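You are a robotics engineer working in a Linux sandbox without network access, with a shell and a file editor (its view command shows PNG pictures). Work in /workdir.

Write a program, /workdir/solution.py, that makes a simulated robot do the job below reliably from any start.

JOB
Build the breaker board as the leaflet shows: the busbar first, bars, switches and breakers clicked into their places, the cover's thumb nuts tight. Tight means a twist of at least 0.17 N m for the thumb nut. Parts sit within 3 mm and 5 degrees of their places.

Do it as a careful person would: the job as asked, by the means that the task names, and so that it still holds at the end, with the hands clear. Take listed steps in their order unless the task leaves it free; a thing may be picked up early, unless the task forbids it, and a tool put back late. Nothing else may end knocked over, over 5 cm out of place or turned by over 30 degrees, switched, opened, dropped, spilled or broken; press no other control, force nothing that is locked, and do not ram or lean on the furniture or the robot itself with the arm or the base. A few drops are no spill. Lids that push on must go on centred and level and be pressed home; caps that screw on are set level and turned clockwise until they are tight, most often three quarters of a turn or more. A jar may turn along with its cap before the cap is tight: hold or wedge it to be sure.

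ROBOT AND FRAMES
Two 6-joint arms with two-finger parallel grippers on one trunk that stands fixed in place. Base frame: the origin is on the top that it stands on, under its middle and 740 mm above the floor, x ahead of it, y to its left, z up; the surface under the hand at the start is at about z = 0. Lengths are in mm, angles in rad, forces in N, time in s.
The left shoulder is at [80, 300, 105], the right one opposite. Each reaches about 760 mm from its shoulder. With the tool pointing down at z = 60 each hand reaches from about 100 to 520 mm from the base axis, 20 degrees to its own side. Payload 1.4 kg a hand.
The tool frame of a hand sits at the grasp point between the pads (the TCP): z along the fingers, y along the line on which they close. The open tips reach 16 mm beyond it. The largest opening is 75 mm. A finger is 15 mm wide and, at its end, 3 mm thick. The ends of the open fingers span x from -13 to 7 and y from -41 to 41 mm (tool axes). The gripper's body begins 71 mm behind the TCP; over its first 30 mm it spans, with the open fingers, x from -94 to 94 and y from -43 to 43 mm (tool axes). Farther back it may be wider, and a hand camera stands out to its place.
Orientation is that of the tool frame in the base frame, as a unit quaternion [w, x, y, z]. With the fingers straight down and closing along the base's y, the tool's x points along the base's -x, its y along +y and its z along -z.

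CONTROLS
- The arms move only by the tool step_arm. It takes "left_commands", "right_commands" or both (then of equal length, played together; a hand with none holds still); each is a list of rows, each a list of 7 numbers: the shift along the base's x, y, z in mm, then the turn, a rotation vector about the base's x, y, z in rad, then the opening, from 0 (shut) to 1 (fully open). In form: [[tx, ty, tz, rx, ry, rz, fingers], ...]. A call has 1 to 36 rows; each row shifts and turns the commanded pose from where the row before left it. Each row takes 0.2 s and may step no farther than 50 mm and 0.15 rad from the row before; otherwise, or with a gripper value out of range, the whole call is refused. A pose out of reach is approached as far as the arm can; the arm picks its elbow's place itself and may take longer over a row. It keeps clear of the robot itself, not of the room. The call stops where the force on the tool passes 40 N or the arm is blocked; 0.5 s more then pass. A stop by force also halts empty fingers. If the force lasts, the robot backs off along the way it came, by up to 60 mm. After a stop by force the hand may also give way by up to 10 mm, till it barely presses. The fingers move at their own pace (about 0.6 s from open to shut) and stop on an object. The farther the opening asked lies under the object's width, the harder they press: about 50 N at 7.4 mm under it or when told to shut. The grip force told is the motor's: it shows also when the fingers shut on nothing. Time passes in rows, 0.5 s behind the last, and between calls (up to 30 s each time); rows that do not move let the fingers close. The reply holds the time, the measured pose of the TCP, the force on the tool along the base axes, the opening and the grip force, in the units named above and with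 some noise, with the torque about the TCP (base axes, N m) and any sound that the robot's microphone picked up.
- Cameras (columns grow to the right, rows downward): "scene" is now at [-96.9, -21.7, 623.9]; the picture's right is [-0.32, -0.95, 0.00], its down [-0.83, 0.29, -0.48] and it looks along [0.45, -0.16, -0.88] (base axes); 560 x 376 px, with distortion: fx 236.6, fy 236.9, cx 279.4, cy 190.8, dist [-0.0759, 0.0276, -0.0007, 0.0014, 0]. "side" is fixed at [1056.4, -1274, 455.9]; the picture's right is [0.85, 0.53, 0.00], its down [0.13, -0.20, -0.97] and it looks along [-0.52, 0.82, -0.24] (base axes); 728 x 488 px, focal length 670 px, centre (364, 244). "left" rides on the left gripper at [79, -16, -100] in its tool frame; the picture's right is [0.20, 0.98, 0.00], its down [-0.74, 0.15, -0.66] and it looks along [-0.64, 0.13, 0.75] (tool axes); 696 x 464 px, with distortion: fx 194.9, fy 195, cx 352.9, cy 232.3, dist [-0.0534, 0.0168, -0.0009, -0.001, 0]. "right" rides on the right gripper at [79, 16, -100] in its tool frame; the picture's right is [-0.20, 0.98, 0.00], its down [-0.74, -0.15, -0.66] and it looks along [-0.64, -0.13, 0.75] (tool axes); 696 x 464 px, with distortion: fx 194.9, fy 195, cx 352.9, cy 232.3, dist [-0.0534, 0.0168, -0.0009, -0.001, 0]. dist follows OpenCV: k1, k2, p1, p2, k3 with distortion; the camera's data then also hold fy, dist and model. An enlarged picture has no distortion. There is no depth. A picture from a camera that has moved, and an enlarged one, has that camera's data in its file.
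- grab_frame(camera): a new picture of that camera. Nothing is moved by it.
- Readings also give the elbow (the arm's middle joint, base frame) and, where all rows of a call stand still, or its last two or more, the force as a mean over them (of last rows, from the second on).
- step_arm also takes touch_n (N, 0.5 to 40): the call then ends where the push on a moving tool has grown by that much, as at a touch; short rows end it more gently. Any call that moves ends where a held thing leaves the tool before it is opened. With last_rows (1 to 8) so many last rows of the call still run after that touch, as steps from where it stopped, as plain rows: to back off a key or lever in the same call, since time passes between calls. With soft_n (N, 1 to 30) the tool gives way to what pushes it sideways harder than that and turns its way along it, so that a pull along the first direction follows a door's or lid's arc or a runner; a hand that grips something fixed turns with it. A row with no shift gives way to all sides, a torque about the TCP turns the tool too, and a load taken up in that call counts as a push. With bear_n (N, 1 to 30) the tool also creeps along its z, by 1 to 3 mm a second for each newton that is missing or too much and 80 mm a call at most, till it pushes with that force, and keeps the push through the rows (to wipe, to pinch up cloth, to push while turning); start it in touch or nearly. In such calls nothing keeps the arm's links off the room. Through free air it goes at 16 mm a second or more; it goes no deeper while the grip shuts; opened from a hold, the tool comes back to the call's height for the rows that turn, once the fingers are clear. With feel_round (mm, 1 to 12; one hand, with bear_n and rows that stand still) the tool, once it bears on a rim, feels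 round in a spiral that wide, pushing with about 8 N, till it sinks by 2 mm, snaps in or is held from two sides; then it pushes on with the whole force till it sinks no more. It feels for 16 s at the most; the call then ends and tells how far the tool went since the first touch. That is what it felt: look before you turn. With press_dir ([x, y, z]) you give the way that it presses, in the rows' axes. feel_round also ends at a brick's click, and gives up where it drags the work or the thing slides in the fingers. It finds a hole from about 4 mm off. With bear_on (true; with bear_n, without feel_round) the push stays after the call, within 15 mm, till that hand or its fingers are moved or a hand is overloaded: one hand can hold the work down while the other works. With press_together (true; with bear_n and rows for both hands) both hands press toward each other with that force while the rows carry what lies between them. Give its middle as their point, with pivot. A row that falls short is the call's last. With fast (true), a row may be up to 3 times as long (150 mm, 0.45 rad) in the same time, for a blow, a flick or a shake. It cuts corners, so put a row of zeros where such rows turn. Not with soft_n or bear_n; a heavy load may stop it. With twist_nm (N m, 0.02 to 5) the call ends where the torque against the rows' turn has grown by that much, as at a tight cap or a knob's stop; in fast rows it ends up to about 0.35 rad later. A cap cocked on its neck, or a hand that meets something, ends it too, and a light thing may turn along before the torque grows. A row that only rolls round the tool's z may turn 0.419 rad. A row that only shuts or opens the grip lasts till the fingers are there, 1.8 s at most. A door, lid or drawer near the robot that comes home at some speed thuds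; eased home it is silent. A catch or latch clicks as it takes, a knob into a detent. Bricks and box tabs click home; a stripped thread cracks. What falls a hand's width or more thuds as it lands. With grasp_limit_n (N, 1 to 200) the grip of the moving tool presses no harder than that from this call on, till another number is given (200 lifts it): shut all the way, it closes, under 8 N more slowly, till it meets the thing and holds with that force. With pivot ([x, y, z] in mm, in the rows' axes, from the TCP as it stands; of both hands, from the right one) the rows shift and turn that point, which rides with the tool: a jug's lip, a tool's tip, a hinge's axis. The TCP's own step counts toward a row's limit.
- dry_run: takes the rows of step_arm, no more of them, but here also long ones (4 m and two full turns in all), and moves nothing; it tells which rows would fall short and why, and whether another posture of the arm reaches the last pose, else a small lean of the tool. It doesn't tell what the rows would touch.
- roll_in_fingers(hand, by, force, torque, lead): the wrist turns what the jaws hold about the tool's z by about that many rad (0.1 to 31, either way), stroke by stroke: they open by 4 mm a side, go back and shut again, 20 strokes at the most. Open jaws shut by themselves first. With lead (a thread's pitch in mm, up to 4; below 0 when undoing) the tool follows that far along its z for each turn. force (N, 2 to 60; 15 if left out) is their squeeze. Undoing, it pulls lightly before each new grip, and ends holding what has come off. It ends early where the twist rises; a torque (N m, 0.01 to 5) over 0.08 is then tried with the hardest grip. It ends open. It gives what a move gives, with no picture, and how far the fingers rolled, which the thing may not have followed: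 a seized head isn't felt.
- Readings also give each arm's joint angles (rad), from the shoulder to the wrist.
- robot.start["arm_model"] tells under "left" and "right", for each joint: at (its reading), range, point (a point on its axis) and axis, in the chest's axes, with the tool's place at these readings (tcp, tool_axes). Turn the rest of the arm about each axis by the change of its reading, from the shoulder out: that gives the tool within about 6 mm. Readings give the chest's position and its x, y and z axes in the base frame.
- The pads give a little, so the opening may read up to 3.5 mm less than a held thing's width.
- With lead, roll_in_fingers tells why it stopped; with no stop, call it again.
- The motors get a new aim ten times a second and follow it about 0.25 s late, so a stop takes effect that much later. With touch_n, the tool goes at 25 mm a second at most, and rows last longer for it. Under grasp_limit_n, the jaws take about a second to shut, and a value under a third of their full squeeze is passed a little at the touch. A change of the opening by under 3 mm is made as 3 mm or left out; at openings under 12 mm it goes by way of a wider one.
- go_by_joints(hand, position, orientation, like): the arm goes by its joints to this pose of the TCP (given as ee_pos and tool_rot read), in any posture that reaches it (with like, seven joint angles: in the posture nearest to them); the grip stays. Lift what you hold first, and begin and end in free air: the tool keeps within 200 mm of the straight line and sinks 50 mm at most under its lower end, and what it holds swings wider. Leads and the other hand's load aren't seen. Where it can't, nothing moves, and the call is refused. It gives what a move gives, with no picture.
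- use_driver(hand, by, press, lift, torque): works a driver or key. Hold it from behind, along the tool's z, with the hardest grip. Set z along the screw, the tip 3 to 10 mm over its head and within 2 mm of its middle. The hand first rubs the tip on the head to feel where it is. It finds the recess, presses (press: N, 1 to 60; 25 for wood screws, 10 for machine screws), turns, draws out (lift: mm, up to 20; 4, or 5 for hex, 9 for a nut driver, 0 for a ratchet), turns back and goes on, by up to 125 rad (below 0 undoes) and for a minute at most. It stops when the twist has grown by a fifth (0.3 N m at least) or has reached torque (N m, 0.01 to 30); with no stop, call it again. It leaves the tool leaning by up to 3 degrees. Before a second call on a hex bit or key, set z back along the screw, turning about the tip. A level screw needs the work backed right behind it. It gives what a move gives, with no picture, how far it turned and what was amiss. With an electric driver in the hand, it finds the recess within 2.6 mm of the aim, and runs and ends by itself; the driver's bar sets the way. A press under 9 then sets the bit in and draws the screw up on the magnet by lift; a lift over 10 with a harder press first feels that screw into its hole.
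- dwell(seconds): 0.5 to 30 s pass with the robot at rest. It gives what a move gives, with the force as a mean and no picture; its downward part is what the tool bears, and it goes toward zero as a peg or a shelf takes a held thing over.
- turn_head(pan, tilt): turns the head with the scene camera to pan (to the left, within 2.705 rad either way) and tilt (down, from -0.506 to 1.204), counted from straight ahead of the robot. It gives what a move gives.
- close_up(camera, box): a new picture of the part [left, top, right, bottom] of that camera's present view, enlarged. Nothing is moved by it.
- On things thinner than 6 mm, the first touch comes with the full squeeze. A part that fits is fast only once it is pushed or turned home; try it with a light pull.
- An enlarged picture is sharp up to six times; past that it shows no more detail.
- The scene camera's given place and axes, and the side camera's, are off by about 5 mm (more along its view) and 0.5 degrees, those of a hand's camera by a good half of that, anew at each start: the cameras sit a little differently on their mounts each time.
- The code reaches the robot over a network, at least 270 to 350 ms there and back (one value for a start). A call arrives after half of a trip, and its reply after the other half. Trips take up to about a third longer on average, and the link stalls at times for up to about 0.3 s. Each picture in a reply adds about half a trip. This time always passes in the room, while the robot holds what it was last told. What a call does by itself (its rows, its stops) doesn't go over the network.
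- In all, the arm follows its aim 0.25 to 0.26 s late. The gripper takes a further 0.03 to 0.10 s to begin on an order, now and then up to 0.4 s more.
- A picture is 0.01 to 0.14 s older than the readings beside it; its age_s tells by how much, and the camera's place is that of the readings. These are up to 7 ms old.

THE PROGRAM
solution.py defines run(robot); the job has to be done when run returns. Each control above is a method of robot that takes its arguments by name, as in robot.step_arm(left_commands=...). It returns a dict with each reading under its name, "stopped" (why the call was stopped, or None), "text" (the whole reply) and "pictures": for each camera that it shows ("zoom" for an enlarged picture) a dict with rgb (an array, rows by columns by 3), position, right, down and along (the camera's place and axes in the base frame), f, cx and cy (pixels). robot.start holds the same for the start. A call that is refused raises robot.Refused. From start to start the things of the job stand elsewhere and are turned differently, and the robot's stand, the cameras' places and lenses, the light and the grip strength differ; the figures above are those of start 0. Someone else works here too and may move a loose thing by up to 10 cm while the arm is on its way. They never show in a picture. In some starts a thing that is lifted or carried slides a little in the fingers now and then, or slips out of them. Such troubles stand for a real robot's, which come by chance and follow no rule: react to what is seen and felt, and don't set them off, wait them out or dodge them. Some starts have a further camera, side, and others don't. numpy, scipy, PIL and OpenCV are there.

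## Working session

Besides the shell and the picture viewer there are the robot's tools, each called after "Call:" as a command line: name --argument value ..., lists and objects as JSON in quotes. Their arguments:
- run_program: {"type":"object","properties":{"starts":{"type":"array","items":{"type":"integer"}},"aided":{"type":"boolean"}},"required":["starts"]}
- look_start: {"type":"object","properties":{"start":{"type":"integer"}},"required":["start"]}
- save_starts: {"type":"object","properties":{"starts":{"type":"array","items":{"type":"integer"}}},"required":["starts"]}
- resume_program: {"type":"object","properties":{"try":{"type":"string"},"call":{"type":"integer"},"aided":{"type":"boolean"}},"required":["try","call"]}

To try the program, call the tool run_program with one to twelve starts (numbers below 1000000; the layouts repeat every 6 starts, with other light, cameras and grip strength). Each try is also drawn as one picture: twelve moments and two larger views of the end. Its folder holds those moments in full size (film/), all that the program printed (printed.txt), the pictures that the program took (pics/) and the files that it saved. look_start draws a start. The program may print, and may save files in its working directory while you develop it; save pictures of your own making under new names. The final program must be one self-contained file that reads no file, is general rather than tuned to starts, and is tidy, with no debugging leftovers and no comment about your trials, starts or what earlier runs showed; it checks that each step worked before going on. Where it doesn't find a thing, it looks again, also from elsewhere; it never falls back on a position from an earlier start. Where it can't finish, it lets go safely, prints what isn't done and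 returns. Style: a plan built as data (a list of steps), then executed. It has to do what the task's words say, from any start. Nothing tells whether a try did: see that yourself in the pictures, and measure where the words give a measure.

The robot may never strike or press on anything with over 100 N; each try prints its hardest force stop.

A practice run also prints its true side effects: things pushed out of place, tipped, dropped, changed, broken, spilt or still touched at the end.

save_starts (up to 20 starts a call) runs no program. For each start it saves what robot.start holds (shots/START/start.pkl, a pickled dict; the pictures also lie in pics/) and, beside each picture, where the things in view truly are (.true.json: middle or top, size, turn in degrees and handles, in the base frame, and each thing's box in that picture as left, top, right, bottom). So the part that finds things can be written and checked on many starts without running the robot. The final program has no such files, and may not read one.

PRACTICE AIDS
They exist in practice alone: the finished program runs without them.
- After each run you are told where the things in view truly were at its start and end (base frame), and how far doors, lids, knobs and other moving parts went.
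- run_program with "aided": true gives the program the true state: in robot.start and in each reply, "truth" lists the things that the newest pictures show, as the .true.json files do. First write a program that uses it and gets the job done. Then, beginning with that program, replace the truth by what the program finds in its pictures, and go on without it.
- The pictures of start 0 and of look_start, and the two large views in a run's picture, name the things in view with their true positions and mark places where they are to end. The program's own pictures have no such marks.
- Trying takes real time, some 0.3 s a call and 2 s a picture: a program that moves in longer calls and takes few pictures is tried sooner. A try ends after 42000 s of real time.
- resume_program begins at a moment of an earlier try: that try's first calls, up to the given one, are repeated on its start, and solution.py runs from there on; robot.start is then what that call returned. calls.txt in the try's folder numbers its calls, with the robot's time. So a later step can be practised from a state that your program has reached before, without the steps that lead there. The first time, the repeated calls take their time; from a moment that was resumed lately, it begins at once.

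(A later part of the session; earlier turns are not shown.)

```bash
cd /workdir && cat src/e_arm.py src/f_world.py
```

```text
# ---------------------------------------------------------------- arms

FRICTION = vec(4, 22, 16, 13, 14, 14) / 1000       # how far each joint trails its command, rad
STIFFNESS = vec(80, 85, 72, 10, 10, 10) * 1000     # N mm / rad
FULL_OPENING = 75.0


class Trouble(Exception):
    """A step cannot be done this way."""


def tool_reading(reply, side):
    w, x, y, z = reply[side + '_tool_rot']
    return pose(Rotation.from_quat([x, y, z, w]).as_matrix(), reply[side + '_ee_pos'])


def zoom_on(robot, camera, view, points, most):
    """An enlarged picture of the part of a view that holds these points."""
    pixels = view.project(points)
    size = vec(view.width, view.height)
    half = size / 2 * min(1.0, max(1 / most, (np.ptp(pixels, axis=0) / size).max()))
    middle = np.clip((pixels.min(0) + pixels.max(0)) / 2, half, size - half)
    frame = [float(v) for v in (*np.maximum(middle - half, 0), *np.minimum(middle + half, size))]
    zoom = View(robot.close_up(camera=camera, box=frame)['pictures']['zoom'])
    zoom.T = view.T @ inv(view.told) @ zoom.told
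    return zoom


def panorama(robot, camera, T=None):
    """All that a camera sees, put together from nine enlarged pictures."""
    frame = View(robot.grab_frame(camera=camera)['pictures'][camera])
    tiles = []
    for i, j in sorted(itertools.product(range(3), repeat=2), key=lambda ij: abs(ij[0] - 1) + abs(ij[1] - 1)):
        part = (0.32 * vec(i, j, i, j) + (0, 0, 0.36, 0.36)) * ([frame.width, frame.height] * 2)
        tiles.append(robot.close_up(camera=camera, box=[float(v) for v in part.round(1)])['pictures']['zoom'])
    view = stitched(tiles)
    if T is not None:
        view.T = T @ inv(frame.told) @ view.told
    return view


class Arm:
    """One arm. It learns from its camera how its readings err, and leads its joints through their friction."""

    def __init__(self, robot, side):
        self.robot, self.side = robot, side
        self.chain = Chain(robot.start['arm_model'][side], vec(*robot.start['chest position']))
        self.mount = inv(tool_reading(robot.start, side)) @ View(robot.start['pictures'][side]).told
        self.eyes = []                              # where the camera was told to be, in the tool's frame as read
        self.errors = np.zeros(15)                  # six joints, the base's shift, the tool's shift and turn
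        self.spread = np.diag(np.r_[[0.015, 0.015, 0.015, 0.04, 0.04, 0.04], [8, 8, 2], np.zeros(6)] ** 2)
        self.lag = np.zeros(6)                      # command less reading, joint by joint
        self.grip = FULL_OPENING
        self.held, self.grasp, self.width_held = None, None, 0.0
        self.heard = collections.Counter()          # 'snap' as a catch takes, 'pop' as one lets go
        self.q = None
        self.read(robot.start)
        self.forget(1.0)
        self.home = self.q.copy()

    def read(self, reply):
        coarse = vec(*reply[self.side + '_joint angles'])[Chain.USED]
        T, J = self.chain.jacobian(coarse)
        fine = J[:3] * 0.0003 ** 2
        miss = vec(*reply[self.side + '_ee_pos']) - T[:3, 3]
        q = coarse + fine.T @ np.linalg.solve(fine @ J[:3].T + 0.1 ** 2 * np.eye(3), miss)
        if self.q is not None:
            self.forget(np.abs(q - self.q).max())
        self.q, self.reading, self.stopped = q, tool_reading(reply, self.side), reply.get('stopped')
        self.force = vec(*reply.get(self.side + '_mean force', reply[self.side + '_wrist_force']))
        self.torque = vec(*reply[self.side + '_torque'])
        self.opening = reply[self.side + '_width']
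        self.heard.update(re.findall('snap|pop', str(reply.get('heard'))))
        if self.held:
            self.held.T = self.tool() @ self.held.in_hand

    def forget(self, turned):
        """What was learned about the tool's local error fades as the joints turn."""
        keep = math.exp(-turned / 0.6 - 0.01)
        fade = np.r_[np.ones(9), np.full(6, keep)]
        self.errors *= fade
        self.spread *= np.outer(fade, fade)
        self.spread[9:, 9:] += (1 - keep ** 2) * doubt(1.5, 0.5)

    def tool(self, q=None):
        """Where the tool truly is."""
        T = self.chain.forward((self.q if q is None else q) + self.errors[:6])
        return moved(T, self.errors[6:9] + self.errors[9:12], self.errors[12:])

    def angles(self, T, near=None):
        """The readings at which the tool truly has the pose T."""
        bare = moved(T, -self.errors[6:9] - self.errors[9:12], -self.errors[12:])
        q = self.chain.inverse(bare, None if near is None else near + self.errors[:6])
        return None if q is None else q - self.errors[:6]

    def influence(self, point):
        """How the errors shift and turn a point that rides with the tool."""
        T, J = self.chain.jacobian(self.q + self.errors[:6])
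        carry = np.eye(6)
        carry[:3, 3:] = -skew(point - T[:3, 3])
        return carry @ np.hstack([J, np.eye(6)[:, :3], np.eye(6)])

    def hold(self, thing, grasp):
        self.held, self.grasp, self.width_held = thing, grasp, self.opening
        thing.in_hand = inv(self.tool()) @ thing.T

    def bodies(self):
        T = self.tool()
        return [(fingers_shape(round(self.opening)), T), (palm_shape(self.side), T)]

    def skeleton(self, q):
        """Points along the links, from the shoulder to the fingers."""
        T, points, _ = self.chain.links(q)
        joints = np.vstack([points[1:5], T[:3, 3]])
        return np.linspace(joints[:-1], joints[1:], 7).reshape(-1, 3)

    def room(self, T, near=None):
        """How far from their limits the joints are at a pose of the tool; below 0 where it is out of reach."""
        return self.chain.room(self.angles(T, near))

    def inward(self, T):
        return unit((self.chain.points[0] - T[:3, 3]) * (1, 1, 0))

    def lifted(self, T, height, near=None):
        """The pose so much higher; at the edge of its reach the tool leans outward as well."""
        axis = np.cross(UP, self.inward(T))
        poses = (moved(T, height * UP, axis * lean) for lean in np.arange(0, 0.5, 0.035))
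        return next((P for P in poses if self.room(P, near) > 0.025), T)

    def snap(self, *regions, most=4):
        """A picture from the hand once it has come to rest, and an enlarged one of each set of points."""
        for _ in range(5):
            view = View(self.robot.grab_frame(camera=self.side)['pictures'][self.side])
            eye = (inv(self.reading) @ view.told)[:3, 3]
            self.eyes.append(eye)
            if np.linalg.norm(eye - np.median(self.eyes, axis=0)) < 1.1:
                break
            self.squeeze(self.grip)
        view.T = self.tool() @ self.mount
        return [view] + [zoom_on(self.robot, self.side, view, points, most) for points in regions]

    def play(self, aims, grips=None, rest=1, free=True, **options):
        """Commands these joint angles one after the other."""
        expected, aim = self.q, self.q + self.lag
        grips = [self.grip] * len(aims) if grips is None else grips
        rows, T = [], self.chain.forward(aim)
        for aim, self.grip in zip(aims, grips):
            goal = self.chain.forward(aim)
            d, w = gap(T, goal)
            count = int(max(np.linalg.norm(d) / 48, np.linalg.norm(w) / 0.145)) + 1
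            rows += [[*map(float, d / count), *map(float, w / count), self.grip / FULL_OPENING]] * count
            T, expected = goal, np.clip(expected, aim - FRICTION, aim + FRICTION)
        rows += [[0.0] * 6 + [self.grip / FULL_OPENING]] * rest
        trust = np.clip(0.5 + 4 * np.ptp([self.q + self.lag, *aims], axis=0), 0, 0.9)
        for first in range(0, len(rows), 36):
            self.read(self.robot.step_arm(**{self.side + '_commands': rows[first:first + 36]}, **options))
            if self.stopped:
                self.lag = np.zeros(6)
            if self.held and self.opening < self.width_held - 3:
                self.held = None
                raise Trouble('a part has slipped out of the fingers')
            if self.stopped:
                return
        self.lag = aim - self.q
        if free:
            self.lag = np.clip(self.lag + trust * (self.q - expected), -1.6 * FRICTION, 1.6 * FRICTION)

    def deflection(self, force=(0, 0, 0), torque=(0, 0, 0)):
        """How far the commands must lead the joints for the tool to exert this force (N) and torque (N m)."""
        return self.chain.jacobian(self.q)[1].T @ np.r_[force, 1000 * np.asarray(torque)] / STIFFNESS

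    def lead(self, route):
        """Commands for a route of joint angles, each ahead of its joint by the friction."""
        lag, last, aims = np.clip(self.lag, -FRICTION, FRICTION), self.q.copy(), []
        for q in route:
            moving = np.abs(q - last) > 0.002
            lag = np.where(moving, FRICTION * np.sign(q - last), lag)
            last = np.where(moving, q, last)
            aims.append(last + lag)
        return aims

    def line(self, goal, step):
        """The joint angles along a straight line from the tool to the goal."""
        here, q, route = self.tool(), self.q, []
        d, w = gap(here, goal)
        count = int(max(np.linalg.norm(d), 300 * np.linalg.norm(w)) / step) + 1
        for k in range(count):
            q = self.angles(between(here, goal, (k + 1) / count), q)
            if self.chain.room(q) < -0.03:
                raise Trouble('the hand does not reach there')
            route.append(q)
        return route

    def slide(self, goal, step=12, **options):
        self.play(self.lead(self.line(goal, step)), **options)

    def rise(self, height):
        self.slide(self.lifted(self.tool(), height, self.q), 8)

    def squeeze(self, opening):
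        self.play([self.q + self.lag], [min(opening, FULL_OPENING)], rest=2, free=False)

    def tipped(self, q, rise):
        """The angles q with the shoulder alone turned so that the tool rises by so many mm."""
        rate = self.chain.jacobian(q)[1][2, 1]
        return q + np.eye(6)[1] * rise / rate

    def dip(self, depth, push=4.0):
        """Lowers the tool by the shoulder alone, which keeps its line best, till it is down or is pushed back."""
        goal = self.tool()[2, 3] - depth
        for _ in range(5):
            drop = min(self.tool()[2, 3] - goal, 13)
            step, lag = self.tipped(self.q, -drop) - self.q, 0.2 * self.lag
            lag[1] = max(FRICTION[1], self.lag[1] * np.sign(step[1])) * np.sign(step[1])
            rows = int(drop) // 2 + 1
            self.play([self.q + lag + step * (k + 1) / rows for k in range(rows)], rest=2, free=False)
            if self.tool()[2, 3] < goal + 1 or self.force[2] > push or self.stopped:
                break

    def press(self, force):
        self.play([self.q + self.deflection(force=-force * UP)], rest=2, free=False)

    def twist(self, torque):
        """Twists clockwise about the upright, a little at a time; tells whether it meets with this torque."""
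        for _ in range(6):
            lead = self.deflection(torque=min(self.torque[2] - 1.3 * torque, 0) * UP)
            self.play([self.q + self.lag + lead], rest=3, free=False)
            log('    twist', np.round(100 * self.torque), self.force)  #DBG
            if self.torque[2] > torque:
                return True
        return False

    def relax(self):
        self.play(np.linspace(self.q + self.lag, self.q, 7)[1:], rest=2, free=False)

    def line_up(self, goal, weights, above):
        """Settles so far above a goal that a dip will take the tool through it."""
        q = self.angles(goal, self.q)
        if self.chain.room(q) < 0:
            raise Trouble('the hand does not reach there')
        hover = self.tool(self.tipped(q, above))
        d, w = gap(self.tool(), hover)
        if np.linalg.norm(d) > 4 or np.linalg.norm(w) > 0.03:
            self.slide(hover, 6)
        swing = self.chain.jacobian(q)[1][:, 1]
        level = np.eye(6) - np.outer(swing / swing[2], np.eye(6)[2])
        return self.settle(hover, np.vstack([weights @ level, np.eye(6)[2] / (0.7 * above)]))

    def settle(self, goal, weights, tries=10):
        """Nudges as few joints as it takes till the weighted miss from the goal is small; tells whether it is."""
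        for _ in range(tries):
            miss = weights @ np.concatenate(gap(self.tool(), goal))
            if np.linalg.norm(miss) < 1:
                return True
            J = weights @ self.chain.jacobian(self.q + self.errors[:6])[1]
            options = []
            for chosen in itertools.product((0, 1), repeat=6):
                A = J * chosen
                step = np.linalg.solve(A.T @ A + 100 * np.eye(6), A.T @ miss)
                scatter = 0.0015 ** 2 * (A * A).sum()
                options.append((((miss - A @ step) ** 2).sum() + scatter, chosen, step))
            _, chosen, step = min(options[1:], key=lambda option: option[0])
            way = np.sign(step)
            ahead = np.maximum(self.lag * way, 0.8 * FRICTION)
            self.play([self.q + np.where(chosen, step + way * ahead, 0.2 * self.lag)])
        return np.linalg.norm(weights @ np.concatenate(gap(self.tool(), goal))) < 1


def tolerance(tool, frame, shifts, turns):
    """Weights for a miss of the tool, from what a frame that rides with it may be off: mm and degrees, own axes."""
    carry = np.eye(6)
    carry[:3, 3:] = -skew(frame[:3, 3] - tool[:3, 3])
    own = np.kron(np.eye(2), frame[:3, :3].T)
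    return np.diag(1 / np.r_[np.ones(3) * shifts, np.radians(np.ones(3) * turns)]) @ own @ carry


# ---------------------------------------------------------------- what stands where

WORK_AREA = ((-50, -650), (900, 350))
TABLE_SAMPLES = table_grid((100, -500), (600, 200), 10).reshape(-1, 3)
HEAD_POSES = [(-0.3, 1.05), (-0.7, 0.95), (0.2, 1.1)]
MAP_CELL = 10


class Thing:
    """A rigid thing, where it is thought to be, and how surely."""

    def __init__(self, kind, T, shifts, turns):
        self.kind, self.shape = kind, kind.shape
        self.in_hand, self.shifted, self.on_board = None, False, False
        self.rest_at(T, shifts, turns)

    def rest_at(self, T, shifts, turns):
        """It rests at this pose, give or take so many mm and degrees along the table."""
        self.T, self.cov = T, doubt((shifts, shifts, min(shifts, 0.3)), (min(turns, 0.2), min(turns, 0.2), turns))

    def corners(self, margin=0.0):
        spans = zip(self.shape.low - margin, self.shape.high + margin)
        return apply(self.T, list(itertools.product(*spans)))

    def regions(self, margin):
        """What to enlarge to see it well: all of a small thing, both ends of a long one."""
        if self.shape.high[0] < 50:
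            return [self.corners(margin)]
        spans = list(zip(self.shape.low - margin, self.shape.high + margin))[1:]
        return [apply(self.T, list(itertools.product((end - 25, end + 25), *spans))) for end in (-75, 75)]


def levelled(T):
    return flat_pose(*T[:2, 3], yaw_of(T))


class World:
    """The things on the table and the two arms."""

    def __init__(self, robot, wanted):
        self.robot = robot
        self.arms = [Arm(robot, side) for side in ('right', 'left')]
        self.arms[0].home[0] -= 1.1 * self.arms[0].chain.axes[0][2]
        self.stand = stand_shape()
        self.wanted = collections.Counter(wanted)   # the loose things by kind
        self.board, self.fixed, self.loose = None, [], []
        self.built = []                             # the names and places of the parts that are built in
        self.elbow_room = None
        self.mishaps = []                           # the sides and tool poses of moves that went wrong

    def bodies(self, *leave_out):
        return [(self.stand, np.eye(4))] + [(t.shape, t.T) for t in self.fixed + self.loose if t not in leave_out]

    def hiding(self, *things):
        """All that may stand between a camera and these things."""
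        return self.bodies(*things) + [body for arm in self.arms for body in arm.bodies()]

    def handiest(self, tool):
        return max(self.arms, key=lambda arm: arm.room(tool))

    def missing(self):
        return self.wanted - collections.Counter(t.kind.name for t in self.loose)

    def build_in(self, thing, place, merge):
        """A part has reached its place on the board; a merged one becomes part of the board's shape."""
        self.loose.remove(thing)
        self.wanted[thing.kind.name] -= 1
        self.built.append((thing.kind.name, place))
        if merge:
            self.board.shape = Shape(self.board.shape.solids + [s.shifted(place) for s in thing.shape.solids], 3.0)
        else:
            thing.rest_at(self.board.T @ shift(*place), 0.5, 0.3)
            self.fixed.append(thing)

    # ---- looking over the table

    def head_view(self, pan, tilt):
        self.robot.turn_head(pan=pan, tilt=tilt)
        view = panorama(self.robot, 'scene')
        view.even_out(TABLE_SAMPLES)
        return view

    def find_fixed(self, view):
        """The leaflet and the board. The board's pose as the head sees it defines the frame of all else."""
        for name in ('leaflet', 'board'):
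            if not any(t.kind.name == name for t in self.fixed):
                fits = spot(view, KINDS[name], WORK_AREA, self.hiding())
                log('find', name, [round(f.score, 2) for f in fits])  #DBG
                if fits and fits[0].score > KINDS[name].least:
                    self.fixed.append(Thing(KINDS[name], levelled(fits[0].T), 0.02, 0.01))
        self.board = next((t for t in self.fixed if t.kind.name == 'board'), None)

    def find_loose(self, view):
        for name, kind in KINDS.items():
            while self.missing()[name]:
                fits = spot(view, kind, WORK_AREA, self.hiding())
                log('find', name, [(round(f.score, 2), f.T[:2, 3].round().tolist(), round(np.degrees(yaw_of(f.T)))) for f in fits[:3]])  #DBG
                if not fits or fits[0].score < kind.least:
                    break
                self.loose.append(Thing(kind, levelled(fits[0].T), 4, 1.5 if kind.folds < 3 else 12))

    def map_table(self, view):
        """Notes how far each place is from the table's edges and from things that are no part of the job."""
        places = table_grid(*WORK_AREA, MAP_CELL)
        rays = places.reshape(-1, 3) - view.T[:3, 3]
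        owner = cast(self.bodies(), view.T[:3, 3], rays / np.linalg.norm(rays, axis=1, keepdims=True))[3]
        known = cv2.dilate((owner >= 0).reshape(places.shape[:2]).astype(np.uint8), np.ones((3, 3)))
        pixels = view.project(places)
        bare = (tint_gap(view.sample(pixels), vec(*TABLE)) < 0.13 ** 2) & view.inside(pixels)
        free = np.pad(cv2.medianBlur((bare | known).astype(np.uint8), 3), 1)
        self.elbow_room = MAP_CELL * cv2.distanceTransform(free, cv2.DIST_L2, 3)[1:-1, 1:-1]

    def survey(self):
        """Finds everything anew; what stays missing is sought with the head turned elsewhere."""
        self.loose = [thing for thing in self.loose if thing.on_board]
        for head in HEAD_POSES:
            view = self.head_view(*head)
            self.find_fixed(view)
            self.find_loose(view)
            if self.elbow_room is None:
                self.map_table(view)
            if self.board and not self.missing():
                return

    # ---- measuring with the hands' cameras

    def find_mount(self, arm):
        """Measures where the hand's camera sits, by the open fingers in its picture."""
        fingers, T = fingers_shape(arm.opening, 1.0), arm.tool()
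        views = arm.snap(apply(T, [(0, -40, 20), (0, 40, 20), (0, 0, -35)]), most=3.5)
        cov = doubt(3.5, 0.05) + doubt(0, 0.25, views[0].T[:3, 3] - T[:3, 3])
        starts = [T] + search(views[0], fingers, [T], cov, 16)
        rough = [fit_pose(views[:1], fingers, T, cov, start=S, reaches=(12, 8, 5, 3)) for S in starts]
        fit = best_first(fit_pose(views[1:], fingers, T, cov, start=f.T, reaches=(8, 5, 3)) for f in rough)[0]
        if fit.score > 0.3:
            arm.mount = inv(fit.T) @ views[0].T
        log('mount', arm.side, round(fit.score, 2), arm.mount[:3, 3])  #DBG
        return fit.score > 0.3

    def match(self, views, thing, cov, guesses=()):
        """Fits a thing near its expected pose; where that is unsure, several matches are weighed."""
        shape, others, wide = thing.shape, self.hiding(thing), views[0]
        far = np.linalg.norm(apply(thing.T, shape.middle) - wide.T[:3, 3])
        blur = math.sqrt(np.trace(cov[:3, :3])) / far
        fit_in = lambda some, start, *reaches: fit_pose(some, shape, thing.T, cov, others, start, reaches, 600)
        starts = [thing.T, *guesses]
        if blur * wide.focal[0] > 3:
            slid = search(wide, shape, starts, cov, min(40, int(2.5 * blur * wide.focal[0])), others)
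            fits = best_first(fit_in([wide], T, 10, 6, 3) for T in starts + slid)
            starts = [thing.T] + [f.T for f in fits[:2]]
            for view in views[1:2] if shape.radius < 70 else ():
                starts += search(view, shape, [thing.T], cov, min(70, int(2.5 * blur * view.focal[0])), others, 2)
            fits = best_first(fit_in(views, T, 10, 6, 4, 3) for T in distinct(starts))
            if fits and thing.kind.period:
                starts = [fits[0].T @ shift(k * thing.kind.period, 0, 0) for k in (-2, -1, 1, 2)]
                fits += best_first(fit_in(views, T, 7, 4, 3) for T in starts)
            if len(fits) > 1:
                misses = [np.concatenate(gap(thing.T, f.T)) for f in fits]
                doubts = 4 * discord(wide, shape, [f.T for f in fits], others)
                doubts += [miss @ np.linalg.solve(cov, miss) / 120 for miss in misses]
                fits = [fits[np.argmax(np.exp(-doubts) * [f.score for f in fits])]]
        else:
            fits = best_first(fit_in([wide], T, 5, 3) for T in starts)
            fits = best_first(fit_in(views, f.T, 7, 4, 3) for f in fits[:1])
        log('   match', thing.kind.name, [(round(f.score, 2), f.count) for f in fits[:1]], fits and d6(thing.T, fits[0].T))  #DBG
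        return fits[0] if fits and fits[0].score > 0.17 else None

    def sight(self, arm, views, thing):
        """Finds a resting thing in the hand's pictures, and corrects both its pose and the arm's errors."""
        H = arm.influence(thing.T[:3, 3])
        prior = H @ arm.spread @ H.T + thing.cov
        fit = self.match(views, thing, prior)
        if fit is None:
            return None
        loose, sharp = np.linalg.inv(prior), np.linalg.inv(fit.cov)
        temper = np.linalg.inv(np.eye(6) + (sharp - loose) @ doubt(0.12, 0.08))
        after = np.linalg.inv(loose + temper @ (sharp - loose))
        offset = after @ temper @ sharp @ np.concatenate(gap(thing.T, fit.T))
        if offset @ loose @ offset > 60 and thing in self.loose:
            log('   surprise', round(offset @ loose @ offset))  #DBG
            return None
        gain = arm.spread @ H.T @ loose
        arm.errors -= gain @ offset
        arm.spread -= gain @ (prior - after) @ gain.T
        own = thing.cov @ loose @ offset
        thing.T = moved(thing.T, own[:3], own[3:])
        if arm.held:
            arm.held.T = arm.tool() @ arm.held.in_hand
        for view in views:
            view.T = arm.tool() @ arm.mount
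        return fit

    def sight_held(self, arm, views, slip, guesses=()):
        """Measures how the held thing sits between the fingers; it may have slid by about 2 * slip mm."""
        thing, T = arm.held, arm.tool()
        axes = np.kron(np.eye(2), T[:3, :3])
        pivot = T[:3, :3].T @ (apply(T, (0, 0, 10)) - thing.T[:3, 3])
        cov = axes @ doubt((2 * slip, 0.7, 2 * slip), (1.0, 3 * slip, 1.0), pivot) @ axes.T
        fit = self.match(views, thing, cov, guesses)
        if fit:
            thing.T, thing.in_hand = fit.T, inv(T) @ fit.T
        return fit
```

```bash
cd /workdir && cat src/g_plan.py src/i_job.py exp/harness.py
```

```text
# ---------------------------------------------------------------- finding grasps, free places and ways

APPROACH = 45.0
JAW_PLAY, TIGHT_PLAY = 16.0, 7.0


def nearness(shape, T, bodies, enough):
    """The distance from a posed shape to the bodies and to the table, up to 'enough'."""
    for other, at in bodies:
        enough = separation(shape, T, other, at, enough)
    return enough


def height_of(shape, T):
    return apply(T, shape.skin)[:, 2].min()


def shortfall(value, least, ample):
    """A cost that grows from 0 to 4 as a margin shrinks from ample to the least that will do."""
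    return math.inf if value < least else 4 * max(0.0, (ample - value) / (ample - least))


def posture_cost(world, arm, q, tool):
    """How near a posture comes to the other arm at rest, and to poses at which something has gone wrong."""
    other = next(a for a in world.arms if a is not arm)
    apart = np.linalg.norm(arm.skeleton(q)[:, None] - other.skeleton(other.home), axis=2).min()
    misses = [gap(tool, T) for side, T in world.mishaps if side == arm.side]
    return shortfall(apart, 165, 200) + sum(3 for d, w in misses if np.linalg.norm(d) < 30 and np.linalg.norm(w) < 0.3)


def pick_cost(world, arm, thing, T, grasp):
    """How awkward it is to take the thing, or to leave it, at the pose T with this grasp."""
    tool = T @ grasp.T
    q = arm.angles(tool)
    cost = shortfall(arm.chain.room(q), 0.03, 0.15)
    if cost == math.inf:
        return cost
    back = tool @ shift(0, 0, -APPROACH)
    cost += shortfall(arm.room(back, q), 0.02, 0.06)
    cost += posture_cost(world, arm, q, tool)
    if cost == math.inf:
        return cost
    others, palm = world.bodies(thing), palm_shape(arm.side)
    fingers = fingers_shape(round(grasp.width + JAW_PLAY))
    for at in (tool, back):
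        cost += shortfall(nearness(fingers, at, others, 8), 2.5, 8)
        cost += shortfall(nearness(palm, at, others + [(thing.shape, T)], min(20, height_of(palm, at))), 6, 20)
    return cost


def seat_cost(world, arm, thing, tool, width, approach):
    """How awkward it is to work at this pose of the tool, and to come to it from so far away."""
    q, above = arm.angles(tool), moved(tool, approach)
    cost = shortfall(arm.chain.room(q), 0.06, 0.25)
    if cost < math.inf:
        cost += shortfall(arm.room(above, q), 0.03, 0.1)
    if cost < math.inf:
        others = world.bodies(thing)
        cost += shortfall(nearness(palm_shape(arm.side), tool, others, 18), 6, 18)
        cost += shortfall(nearness(fingers_shape(round(width + 8)), tool, others, 0.5), 0, 0.5)
    return cost


Option = collections.namedtuple('Option', 'cost arm grasp start end')


def cheapest(options):
    return min((o for o in options if o.cost < math.inf), key=lambda o: o.cost, default=None)


def fittings(world, thing, seat, approach):
    """The arms and grasps with which a thing can be put into its place, the best first."""
    found = []
    for arm, grasp in itertools.product(world.arms, thing.kind.fitting):
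        ends = [seat @ twin for twin in thing.kind.twins]
        found.append(cheapest(Option(grasp.cost + seat_cost(world, arm, thing, end @ grasp.T, grasp.width, approach),
                                     arm, grasp, None, end) for end in ends))
    return sorted(filter(None, found), key=lambda o: o.cost)


def taking(world, thing, T, option):
    """The option with the best of the thing's like poses at T to start from."""
    return cheapest(option._replace(cost=option.cost + pick_cost(world, option.arm, thing, T @ twin, option.grasp),
                                    start=T @ twin) for twin in thing.kind.twins)


def direct_move(world, thing, options):
    best = None
    for option in options:
        if best is None or option.cost < best.cost:
            best = cheapest(filter(None, [best, taking(world, thing, thing.T, option)]))
    return best


def free_places(world, thing, near):
    """Points of the table with room for the thing, by their distance from a point."""
    places = table_grid(*WORK_AREA, MAP_CELL)[::3, ::3]
    size = np.linalg.norm(thing.shape.high[:2])
    places = places[world.elbow_room[::3, ::3] > size + 10]
    room = np.min([shape.distance(apply(inv(T), places + 8 * UP)) for shape, T in world.bodies(thing)], axis=0)
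    places = places[room > thing.shape.high[:2].min() + 30]
    return places[np.argsort(np.linalg.norm(places - near, axis=1))]


def setting_down(world, thing, holds, then=None):
    """The best hold and free place to put a thing down; 'then' is the option by which it is to be taken again."""
    best, tried = None, 0
    shoulder = (then or holds[0]).arm.chain.points[0]
    for place in free_places(world, thing, thing.T[:3, 3] * (1, 1, 0)):
        out = place - shoulder
        if not 190 < np.linalg.norm(out[:2]) < 480:
            continue
        for swing in (0, -0.5, 0.5, -1.0, 1.0, -1.5, 1.5):
            end = flat_pose(*place[:2], math.atan2(out[1], out[0]) + swing)
            cost = shortfall(nearness(thing.shape, end, world.bodies(thing), 40), 18, 40) + tried / 10
            if cost < math.inf and then:
                cost += 2 * pick_cost(world, then.arm, thing, end, then.grasp)
            for hold in holds:
                if cost + hold.cost < (best.cost if best else math.inf):
                    total = cost + hold.cost + pick_cost(world, hold.arm, thing, end, hold.grasp)
                    best = cheapest(filter(None, [best, hold._replace(cost=total, end=end)]))
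        tried += 1
        if best and best.cost < holds[0].cost + tried / 10:
            break
    return best


def shifting_move(world, thing, then):
    """A move that brings the thing to where the option 'then' can take it."""
    holds = []
    for grasp in thing.kind.moving:
        if len(holds) >= 6 and grasp.cost > holds[5].cost:
            break
        holds += filter(None, [taking(world, thing, thing.T, Option(grasp.cost, arm, grasp, None, None))
                               for arm in world.arms])
        holds.sort(key=lambda o: o.cost)
    return setting_down(world, thing, holds[:6], then) if holds else None


def clearance(world, arm, q, enough=30.0):
    """How near the hand at the angles q, and its load, come to anything."""
    T = arm.tool(q)
    moving = [(fingers_shape(round(arm.grip if arm.held is None else arm.opening)), T), (palm_shape(arm.side), T)]
    if arm.held:
        moving.append((arm.held.shape, T @ arm.held.in_hand))
    others = world.bodies(arm.held) + [body for a in world.arms if a is not arm for body in a.bodies()]
    for shape, at in moving:
        enough = nearness(shape, at, others, min(enough, height_of(shape, at)))
    return enough


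def way_up(arm, q, height):
    """The joint angles on the way straight up to a height; the tool leans outward where it must."""
    T = arm.tool(q)
    route, lean = [q], 0.0
    count = math.ceil((height - T[2, 3]) / 20)
    for k in range(count):
        while True:
            goal = moved(T, UP * (height - T[2, 3]) * (k + 1) / count, np.cross(UP, arm.inward(T)) * lean)
            q = arm.angles(goal, route[-1])
            if arm.chain.room(q) > 0.02:
                break
            lean += 0.035
            if lean > 1.0:
                return None
        route.append(q)
    return route


def way_to(world, arm, end):
    """Up, across and down to the joint angles 'end', along the lowest way that keeps clear of everything."""
    margins = [min(22, clearance(world, arm, q)) for q in (arm.q, end)]
    lowest, ways = min(arm.tool()[2, 3], arm.tool(end)[2, 3]), []
    for height in (0, 70, 95, 120, 145, 170, 200, 230, 260, 300):
        if 0 < height < lowest + 8:
            continue
        up, down = way_up(arm, arm.q, height), way_up(arm, end, height)
        if not (up and down):
            continue
        count = int(np.abs((down[-1] - up[-1]) / (0.05, 0.05, 0.07, 0.1, 0.1, 0.1)).max()) + 1
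        across = list(np.linspace(up[-1], down[-1], count + 1))
        needs = [(q, min(22, margins[0] + 3 * k, margins[1] + 3 * (count - k))) for k, q in enumerate(across)]
        needs += [(q, margin - 2) for route, margin in zip((up, down), margins) for q in route[1:-1]]
        spare = min(clearance(world, arm, q, need + 1) - need for q, need in needs)
        ways.append((spare, up[1:-1] + across + down[-2::-1]))
        if spare > -1:
            break
    spare, route = max(ways, key=lambda way: way[0], default=(-math.inf, None))
    log('   travel', arm.side, arm.tool(end)[:3, 3].round(), 'height', height, 'spare', round(spare, 1), 'margins', np.round(margins))  #DBG
    if spare < -12:
        raise Trouble('there is no free way')
    return route


def travel(world, arm, end):
    if arm.chain.room(end) < 0:
        raise Trouble('the hand does not reach there')
    arm.play(arm.lead(way_to(world, arm, end)), rest=3)
    d, w = gap(arm.tool(), arm.tool(end))
    if arm.stopped or np.linalg.norm(d) > 25 or np.linalg.norm(w) > 0.12:
        raise Trouble('the arm was stopped on its way')


# ---------------------------------------------------------------- the job

Step = collections.namedtuple('Step', 'part place rise aside gates fasten')

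# place: on the board. rise, aside: where the part comes from. gates: heights over the place where it gets tight.
PLAN = [
    Step('busbar', (0, -36.4, 4), 40, 0, (10,), lay),
    Step('blue neutral bar', (-48, 64, 18), 30, 0, (5.5,), click),
    Step('green earth bar', (48, 64, 18), 30, 0, (5.5,), click),
    Step('black main switch', (-72, 0, 25.5), 32, 5, (4.7,), click),
    Step('orange safety switch', (-36, 0, 25.5), 32, 6, (4.7,), click),
    Step('red breaker', (-9, 0, 25.5), 32, 6, (4.7,), click),
    Step('yellow breaker', (9, 0, 25.5), 32, 6, (4.7,), click),
    Step('yellow breaker', (27, 0, 25.5), 32, 6, (4.7,), click),
    Step('blue breaker', (45, 0, 25.5), 32, 6, (4.7,), click),
    Step('blue breaker', (63, 0, 25.5), 32, 6, (4.7,), click),
    Step('green breaker', (81, 0, 25.5), 32, 4, (16.2, 4.7), click),
    Step('cover', (0, 0, 12.2), 100, 0, (18.5, 13.4, 9.8), lay),
    Step('thumb nut', (-102, -62, 76.5), 30, 0, (11.5,), screw),
    Step('thumb nut', (102, 62, 76.5), 30, 0, (11.5,), screw),
]
ATTEMPTS = 8


def choose(world, step):
    """The part to take next and its move: into its place if that goes well, else to a handier spot."""
    things = [t for t in world.loose if t.kind.name == step.part]
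    if not things:
        raise Trouble(f'no {step.part} is in sight')
    approach = world.board.T[:3, :3] @ (2 * step.aside, 0, step.rise)
    options = fittings(world, things[0], world.board.T @ shift(*step.place), approach)
    if not options:
        raise Trouble(f'the place of the {step.part} cannot be reached')
    for thing in things:
        if thing.on_board:
            start = min((thing.T @ twin for twin in thing.kind.twins), key=lambda T: np.abs(T - options[0].end).sum())
            return options[0]._replace(start=start), thing, True
    moves = [(direct_move(world, t, options), t, True) for t in things]
    moves = [m for m in moves if m[0]]
    if not any(move.cost < options[0].cost + 5 or thing.shifted for move, thing, _ in moves):
        shifts = [(shifting_move(world, t, options[0]), t, False) for t in things]
        moves += [(move._replace(cost=move.cost + 2), thing, False) for move, thing, _ in shifts if move]
    if not moves:
        raise Trouble(f'the {step.part} cannot be grasped')
    return min(moves, key=lambda m: m[0].cost)


def move_part(world, step):
    """Takes the step's part into its place, or to a spot from where that can be done."""
    move, thing, direct = choose(world, step)
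    log('MOVE', step.part, thing.T[:2, 3], describe(move), 'direct' if direct else move.end[:2, 3])  #DBG
    arm, in_place = move.arm, thing.on_board
    world.mishaps.append((arm.side, move.start @ move.grasp.T))
    take(world, thing, move)
    if not in_place:
        lift(world, arm)
    world.mishaps[-1] = (arm.side, move.end @ move.grasp.T)
    if direct:
        if not in_place:
            bring(world, arm, step, move.end)
        install(world, arm, step, move.end)
        check_seat(world, arm, thing, move.end)
        world.build_in(thing, step.place, thing.kind.name.endswith(('switch', 'breaker')))
    else:
        thing.shifted = True
        put_down(world, arm, move.end)
    world.mishaps.pop()


def carry_out(world, step):
    checkpoint(step)  #DBG
    for _ in range(4):
        if (step.part, step.place) not in world.built:
            move_part(world, step)
    if (step.part, step.place) not in world.built:
        raise Trouble(f'the {step.part} cannot be brought within reach')
    if step.fasten is click:
        press_home(world)


def withdraw(world):
    """Leaves both hands empty and clear of everything."""
    for arm in world.arms:
        if np.abs(arm.q - arm.home).max() > 0.1:
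            if not arm.held:
                arm.squeeze(max(arm.grip, arm.opening + TIGHT_PLAY))
            arm.rise(25)
        if arm.held:
            move = setting_down(world, arm.held, [Option(0.0, arm, arm.grasp, None, None)])
            if move is None:
                raise Trouble(f'there is no room to put the {arm.held.kind.name} down')
            put_down(world, arm, move.end)
        park(world, arm)


def persist(world, action, *details):
    """Tries an action till it works, starting afresh each time; returns why it doesn't, or None."""
    for attempt in range(ATTEMPTS):
        try:
            if attempt:
                withdraw(world)
                world.survey()
            return action(world, *details)
        except (Trouble, world.robot.Refused) as trouble:
            log('TROUBLE', trouble)  #DBG
            reason = trouble
    return reason


def prepare(world):
    """Measures the hands' cameras, finds everything, and has a hand learn from the board how its readings err."""
    if world.elbow_room is None:
        for arm in world.arms:
            world.find_mount(arm)
            park(world, arm)
        world.survey()
    if not world.board:
        raise Trouble('the board is not in sight')
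    tool = world.board.T @ Grasp((0, 0, 110), 0, 0, 6, 0, 0).T
    arm = world.handiest(tool)
    go(world, arm, tool)
    sight_board(world, arm, arm.snap())


def execute(world, plan):
    """Does the steps in their order; returns why it stopped short, or None."""
    reason = persist(world, prepare)
    for step in plan:
        reason = reason or persist(world, carry_out, step)
    return reason


def run(robot):
    world = World(robot, [step.part for step in PLAN])
    reason = execute(world, PLAN)
    persist(world, withdraw)
    if reason:
        print(f'Not done, since {reason}:', ', '.join(step.part for step in PLAN[len(world.built):]))


# ================================================================ dev harness
import pickle, copy, glob, traceback, time, os
np.set_printoptions(precision=1, suppress=True, linewidth=200)
SPY = None
def d6(A, B):
    D = inv(A) @ B; return np.r_[D[:3, 3], np.degrees(rotvec_of(D[:3, :3]))].round(1)
def log(*a):
    print(f'[{SPY.n}]', *a, file=SPY.file, flush=True)
    if a[0] in ('TROUBLE',):
        print(f'[{SPY.n}]', *a); SPY.troubles += 1
        if SPY.troubles >= MAX_TROUBLES: raise SystemExit
def describe(o):
    G = o.grasp.T; return f'{o.arm.side} cost {o.cost:.1f} tip {apply(G,(0,0,16)).round()} tilt {np.degrees(np.arccos(-G[2,2])):.0f} lean {np.degrees(o.grasp.lean):.0f} w {o.grasp.width:.0f}'
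def checkpoint(step): log('STEP', PLAN.index(step), step.part, f't={SPY.t:.0f}')
class Spy:
    def __init__(s, robot):
        s.r = robot; s.start = robot.start; s.Refused = robot.Refused; s.n = 0; s.w = None; s.states = {}; s.calls = []; s.matches = []; s.merged = []; s.t = 0; s.pics = 0; s.troubles = 0; s.seen = set()
        s.file = open('log.txt', 'w')
    def state(s):
        w = s.w; things = w.fixed + w.loose
        return copy.deepcopy(dict(arms=[{a: b for a, b in x.__dict__.items() if a not in ('robot', 'chain', 'held', 'grasp')} | {'graspv': x.grasp and x.grasp.__dict__} | {'heldi': things.index(x.held) if x.held in things else None} for x in w.arms],
            things=[{a: b for a, b in t.__dict__.items() if a not in ('kind', 'shape')} | {'name': t.kind.name, 'fixed': t in w.fixed} for t in things], merged=s.merged,
            rest={a: b for a, b in w.__dict__.items() if a not in ('robot', 'arms', 'stand', 'board', 'fixed', 'loose', 'elbow_room')}))
    def restore(s, saved, n):
        st = copy.deepcopy(saved['states'][n]); w = s.w; s.n = n; w.elbow_room = saved['elbow_room']; w.__dict__.update(st['rest']); things = []
        for d in st['things']:
            t = Thing(KINDS[d.pop('name')], d['T'], 1, 1); (w.fixed if d.pop('fixed') else w.loose).append(t); t.__dict__.update(d); things.append(t)
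        w.board = next((t for t in w.fixed if t.kind.name == 'board'), None); s.merged = st['merged']
        if s.merged: w.board.shape = Shape(w.board.shape.solids + [x.shifted(p) for name, p in s.merged for x in KINDS[name].shape.solids], 3.0)
        for a, d in zip(w.arms, st['arms']):
            i = d.pop('heldi'); g = d.pop('graspv', None); a.grasp = Grasp((0, 0, 0), 0, 0, 0, 0, 0); a.grasp.__dict__.update(g or {}); a.__dict__.update(d); a.held = None if i is None else things[i]
    def __getattr__(s, name):
        def f(**k):
            if s.w: s.states[s.n] = s.state()
            try: r = getattr(s.r, name)(**k)
            except s.r.Refused as e:
                log('REFUSED', name, e); raise
            s.n += 1; s.t = r.get('t', s.t)
            for p in r.get('pictures', {}).values(): s.pics += 1; p['tag'] = s.pics
            s.calls.append((s.n, name, k, {a: b for a, b in r.items() if a != 'pictures'}))
            for u in r.get('truth') or []:
                key = (u['name'], tuple(np.round(u['centre'])), round(u['yaw']))
                if key not in s.seen: s.seen.add(key); log('      truth', u['name'], u['centre'], u['yaw'], {k: v for k, v in u.items() if k not in ('name', 'centre', 'yaw', 'box', 'size', 'handles')} or '')
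            if r.get('stopped') or r.get('heard') or name in ('roll_in_fingers',):
                log('   !', name, r.get('stopped'), [l for l in r['text'].split('\n') if not l.startswith(('t:', 'left_', 'right_', 'chest', 'head', 'right joints', 'left joints', 'truth'))])
            return r
        return f
    def save(s):
        s.states[s.n] = s.state()
        pickle.dump(dict(states=s.states, calls=s.calls, matches=s.matches, elbow_room=s.w.elbow_room, start={k: v for k, v in s.start.items()}, pics=s.pics), open('dump.pkl', 'wb'))
_build_in, _match, _view_init = World.build_in, World.match, View.__init__
def build_in(w, thing, place, merge):
    if merge: SPY.merged.append((thing.kind.name, place))
    _build_in(w, thing, place, merge)
def match(w, views, thing, cov, *a, **k):
    prior = thing.T; fit = _match(w, views, thing, cov, *a, **k)
    SPY.matches.append(dict(n=SPY.n, name=thing.kind.name, views=[(v.tag, v.T) for v in views], prior=prior, cov=cov, fit=fit and (fit.T, fit.score), merged=list(SPY.merged),
        others=[(t.kind.name, t.T) for t in w.fixed + w.loose if t is not thing], arms=[(x.side, x.opening, x.tool()) for x in w.arms]))
    return fit
def view_init(v, picture, T=None): _view_init(v, picture, T); v.tag = picture.get('tag')
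World.build_in, World.match, View.__init__ = build_in, match, view_init
RESUME, MAX_TROUBLES = None, 6
def main(world):
    why = None if RESUME else persist(world, prepare)
    for step in PLAN[max(0, len(world.built) - 1):]:
        why = why or persist(world, carry_out, step)
    persist(world, withdraw)
    print('why', why)
def run(robot):
    global SPY
    SPY = Spy(robot); t0 = time.time(); c0 = time.process_time()
    if RESUME:
        saved = pickle.load(open(glob.glob(f'/workdir/runs/{RESUME[0]}*/dump.pkl')[0], 'rb')); SPY.start = saved['start']
    SPY.w = w = World(SPY, [step.part for step in PLAN])
    if RESUME: SPY.restore(saved, RESUME[1])
    try: main(w)
    except SystemExit: pass
    except Exception: traceback.print_exc(); traceback.print_exc(file=SPY.file)
    SPY.save(); print(f'calls {SPY.n} pics {SPY.pics} sim {SPY.t:.0f}s real {time.time()-t0:.0f}s cpu {time.process_time()-c0:.0f}s built {len(PLAN)-sum(w.wanted.values())}')
```

```bash
cd /workdir && cat src/h_hand.py
```

```text
# ---------------------------------------------------------------- taking things and putting them down

def park(world, arm):
    if np.abs(arm.q - arm.home).max() > 0.1:
        travel(world, arm, arm.home)


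def go(world, arm, tool):
    """Brings one hand to a pose, with the other one out of its way."""
    for other in world.arms:
        if other is not arm:
            park(world, other)
    travel(world, arm, arm.angles(tool))


def sight_neighbours(world, arm, view, point, *leave_out):
    for other in world.loose:
        if other not in leave_out and other.shape.distance(apply(inv(other.T), [point]))[0] < 70:
            world.sight(arm, [view], other)


def inspect(world, arm, thing):
    views = arm.snap(*thing.regions(12))
    if thing.on_board:
        sight_board(world, arm, views)
    if not world.sight(arm, views, thing):
        thing.on_board = False
        raise Trouble(f'the {thing.kind.name} is not where it was')
    return views


def take(world, thing, option):
    arm, grasp = option.arm, option.grasp
    thing.T = option.start
    tool = lambda back: thing.T @ grasp.T @ shift(0, 0, -back)
    arm.grip = min(FULL_OPENING, grasp.width + (TIGHT_PLAY if thing.on_board else JAW_PLAY))
    go(world, arm, tool(APPROACH) if arm.room(tool(APPROACH)) > 0.01 else arm.lifted(tool(0), 25))
    views = inspect(world, arm, thing)
    if thing.kind.folds == 1 and way_round(views[0], thing.shape, thing.T, world.hiding(thing)) < -0.15:
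        thing.T = thing.T @ turn(0, 0, math.pi)
        raise Trouble(f'the {thing.kind.name} stands the other way round')
    sight_neighbours(world, arm, views[0], apply(tool(0), (0, 0, FINGERTIP)), thing)
    arm.slide(tool(22))
    inspect(world, arm, thing)
    arm.slide(tool(0), 6)
    arm.settle(tool(0), tolerance(tool(0), tool(0), (1.5, 1, 1.2), (1.5, 2, 1.5)), 8)
    log('  at grasp', d6(tool(0), arm.tool()), arm.force)  #DBG
    arm.squeeze(0)
    if not -3.5 < arm.opening - grasp.width < 3:
        raise Trouble(f'the fingers missed the {thing.kind.name}')
    arm.hold(thing, grasp)
    thing.on_board = False


def lift(world, arm):
    thing = arm.held
    arm.rise(25)
    guesses = [thing.T @ turn(arm.grasp.lean, 0, 0)] if arm.grasp.lean else ()
    if not world.sight_held(arm, arm.snap(*thing.regions(8)), 1.5, guesses):
        raise Trouble(f'the {thing.kind.name} does not sit well in the fingers')
    log('  in hand', d6(inv(arm.grasp.T), thing.in_hand), arm.opening)  #DBG


def let_go(arm, play):
    """Opens the fingers by so much and draws them off the thing."""
    arm.held = None
    arm.squeeze(arm.opening + play)
    back = arm.tool() @ shift(0, 0, -25)
    arm.slide(back if arm.room(back, arm.q) > 0.02 else arm.lifted(arm.tool(), 25, arm.q), 8)


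def put_down(world, arm, place):
    thing = arm.held
    tool = lambda height: moved(place, height * UP) @ inv(thing.in_hand)
    go(world, arm, arm.lifted(tool(0), 22))
    views = arm.snap(*thing.regions(8))
    world.sight_held(arm, views, 1.5)
    sight_neighbours(world, arm, views[0], place[:3, 3], thing)
    arm.slide(tool(4), 6)
    arm.dip(7, 2.5)
    log('  put down', d6(place, thing.T), arm.force)  #DBG
    thing.rest_at(levelled(thing.T), 3, 2)
    arm.relax()
    let_go(arm, JAW_PLAY)
    inspect(world, arm, thing)
    thing.rest_at(levelled(thing.T), 4, 1.5)


# ---------------------------------------------------------------- putting parts into their places

TRIAL_OFFSETS = [(0, 0), (0, 0), (0, 0.9), (0, -0.9), (0.9, 0), (-0.9, 0),
                 (1.1, 1.1), (-1.1, -1.1), (1.1, -1.1), (-1.1, 1.1)]
NUT_TWIST = 0.32


def sight_board(world, arm, views):
    """Measures where the hand is, by the board and by the cover if that is on."""
    for thing in world.fixed:
        if thing.kind.name == 'cover':
            world.sight(arm, views[:1], thing)
    if not world.sight(arm, views, world.board):
        raise Trouble('the board is not seen from the hand')


def look(world, arm, slip=0.4):
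    """Measures the board and the held part in the same pictures."""
    views = arm.snap(*arm.held.regions(14))
    sight_board(world, arm, views)
    if not (world.sight_held(arm, views, slip) or world.sight_held(arm, views, 4)):
        raise Trouble('the part is not seen in the fingers')


def height_over(seat, thing):
    """How far the higher end of a part is above its seat."""
    return apply(inv(seat) @ thing.T, [(a * thing.shape.high[0], 0, 0) for a in (-1, 1)])[:, 2].max()


def lower_in(world, arm, seat, gates, offset):
    """Takes the held part down through each tight spot, lining it up just above; tells whether it got through."""
    thing = arm.held
    turns = (1.2, min(1.5, 50 / thing.shape.high[0]), min(0.5, 30 / thing.shape.high[0]))
    turns = (2, 2, 20) if thing.kind.folds > 2 else turns
    for gate, bottom in zip(gates, [min(a - 3, b + 3) for a, b in zip(gates, gates[1:])] + [-2]):
        through = lambda: height_over(seat, thing) < gate - (3.5 if thing.shape.radius < 25 else min(1.5, gate / 8))
        if through():
            continue
        entry = seat @ shift(*offset, gate)
        for again in (True, False):
            tool = entry @ inv(thing.in_hand)
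            lined = arm.line_up(tool, tolerance(tool, entry, (0.4, 0.4, 9), turns), 4 if gate == gates[0] else 2.5)
            log('  lined', lined, d6(seat, thing.T))  #DBG
            if again:
                look(world, arm)
        arm.dip(height_over(seat, thing) - bottom)
        look(world, arm)
        log('  dipped', d6(seat, thing.T), arm.force)  #DBG
        if not through():
            return False
    return True


def press(arm, most):
    """Pushes the held part down harder and harder, till a click is heard."""
    snaps = arm.heard['snap']
    for force in range(10, most + 1, 5):
        arm.press(force)
        log('  press', force, arm.force, arm.torque)  #DBG
        if arm.heard['snap'] > snaps or arm.stopped:
            break
    arm.relax()


def lay(world, arm, seat, snaps):
    press(arm, 25 if arm.held.kind.name == 'busbar' else 10)
    look(world, arm)
    log('  laid', d6(seat, arm.held.T), height_over(seat, arm.held))  #DBG
    return height_over(seat, arm.held) < 5


def click(world, arm, seat, snaps):
    if arm.heard['snap'] == snaps:
        press(arm, 45)
    else:
        arm.relax()
    return arm.heard['snap'] > snaps


def leave_on_board(arm, T):
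    thing, arm.held = arm.held, None
    thing.T, thing.cov, thing.on_board = T, doubt(1.2, (0.5, 0.5, 0.5 if thing.kind.folds < 3 else 12)), True


def stroke(world, arm, nut, seat, tilt):
    """The joint angles along the longest clockwise turn of the hand round a nut."""
    out = -arm.inward(seat)
    frame = flat_pose(*seat[:2, 3], math.atan2(out[1], out[0]), seat[2, 3])
    hold, others = Grasp((0, 0, 7), NUT_WIDTH, 0, tilt, 0, 0).T, world.bodies(nut)
    halves = [], []
    for way, route in zip((1, -1), halves):
        for angle in np.arange(17) * 0.1 * way:
            tool = frame @ turn(0, 0, angle) @ hold
            q = arm.angles(tool, route[-1] if route else None)
            if arm.chain.room(q) < 0.1 or nearness(palm_shape(arm.side), tool, others, 15) < 15:
                break
            route.append(q)
    return halves[0][:0:-1] + halves[1]


def screw(world, arm, seat, snaps):
    """Runs the nut down, stroke by stroke, with a grip so light that it slips before the thread can suffer."""
    nut = arm.held
    press(arm, 10)
    strokes = [stroke(world, arm, nut, seat, tilt) for tilt in (0, 10, 20, 30)]
    route = next(s for s in strokes if len(s) >= max(map(len, strokes)) - 2)
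    if len(route) < 5:
        raise Trouble('there is no room to turn the nut')
    leave_on_board(arm, seat @ shift(0, 0, 2))
    place, turned = lambda: int(np.argmin([np.abs(q - arm.q).max() for q in route])), 0.0
    while turned < 7 * math.tau:
        arm.squeeze(NUT_WIDTH + 18)
        arm.play(arm.lead(route[place()::-1]))
        arm.settle(arm.tool(route[0]), np.diag([0.5, 0.5, 0.5, 20, 20, 10]), 3)
        if np.linalg.norm(gap(arm.tool(), arm.tool(route[0]))[0]) > 8:
            raise Trouble('the hand is caught at the nut')
        arm.squeeze(NUT_WIDTH - 3)
        log('  grip', arm.opening, arm.tool()[:3, 3] - seat[:3, 3])  #DBG
        if arm.opening < NUT_WIDTH - 2:
            raise Trouble('the nut is not on its stud')
        arm.play(arm.lead(route[1:]), free=False, twist_nm=0.25)
        turned += 0.1 * max(place(), 3)
        log('  turned', round(turned, 1), arm.force, np.round(100 * arm.torque), arm.tool()[:3, 3] - seat[:3, 3])  #DBG
        if (arm.stopped or arm.torque[2] > 0.2) and arm.twist(NUT_TWIST):
            arm.relax()
            return True
    raise Trouble('the nut does not get tight')


def range_error(arm, seat, gate):
    """A small part's distance from the camera is unsure; resting on its gate shows how far off that puts it."""
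    eye, part = apply(inv(seat), [(arm.tool() @ arm.mount)[:3, 3], arm.held.T[:3, 3]])
    return np.clip((part - eye)[:2] * (part[2] - gate) / (part - eye)[2], -2, 2)


def bring(world, arm, step, seat):
    over = lambda aside, height: seat @ shift(aside, 0, height) @ inv(arm.held.in_hand)
    go(world, arm, over(2 * step.aside, step.rise))
    look(world, arm, 1.5)
    arm.slide(over(step.aside, step.gates[0] + 7), 6)


def install(world, arm, step, seat):
    thing = arm.held
    snaps, aim = arm.heard['snap'], vec(step.aside / 15, 0)
    for offset in TRIAL_OFFSETS:
        look(world, arm)
        if not lower_in(world, arm, seat, step.gates, aim + offset):
            if thing.shape.radius < 25:
                aim = range_error(arm, seat, step.gates[0])
        elif step.fasten(world, arm, seat, snaps):
            if arm.held:
                leave_on_board(arm, seat)
            let_go(arm, TIGHT_PLAY)
            return
        arm.slide(moved(arm.tool(), 5 * UP))
    raise Trouble(f'the {thing.kind.name} does not go in')


def press_home(world):
    """If a catch has been heard to let go, presses on the clicked parts, the last first, till it has taken again."""
    clicked = [(KINDS[name].pushing, place) for name, place in world.built if KINDS[name].pushing]
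    undone = lambda: len(clicked) - sum(arm.heard['snap'] - arm.heard['pop'] for arm in world.arms)
    for pushing, place in reversed(clicked):
        if undone() <= 0:
            break
        tool = world.board.T @ shift(*place) @ pushing.T
        arm = world.handiest(tool)
        arm.grip = pushing.width
        go(world, arm, arm.lifted(tool, 35))
        sight_board(world, arm, arm.snap())
        arm.line_up(tool, tolerance(tool, tool, (1, 1.5, 9), 2), 6)
        arm.dip(9)
        log('  press home', place, d6(tool, arm.tool()))  #DBG
        press(arm, 45)
        arm.rise(35)
    world.arms[0].heard['snap'] += undone()


def check_seat(world, arm, thing, seat):
    views = arm.snap(*thing.regions(14))
    sight_board(world, arm, views)
    if not world.sight(arm, views, thing):
        raise Trouble(f'the {thing.kind.name} is not seen in its place')
    d, w = gap(seat, thing.T)
    w = w[:2] if thing.kind.folds > 2 else w
    log('  seated', thing.kind.name, d6(seat, thing.T))  #DBG
    if np.linalg.norm(d) > 3 or np.linalg.norm(w) > math.radians(5):
        raise Trouble(f'the {thing.kind.name} does not sit in its place')
```

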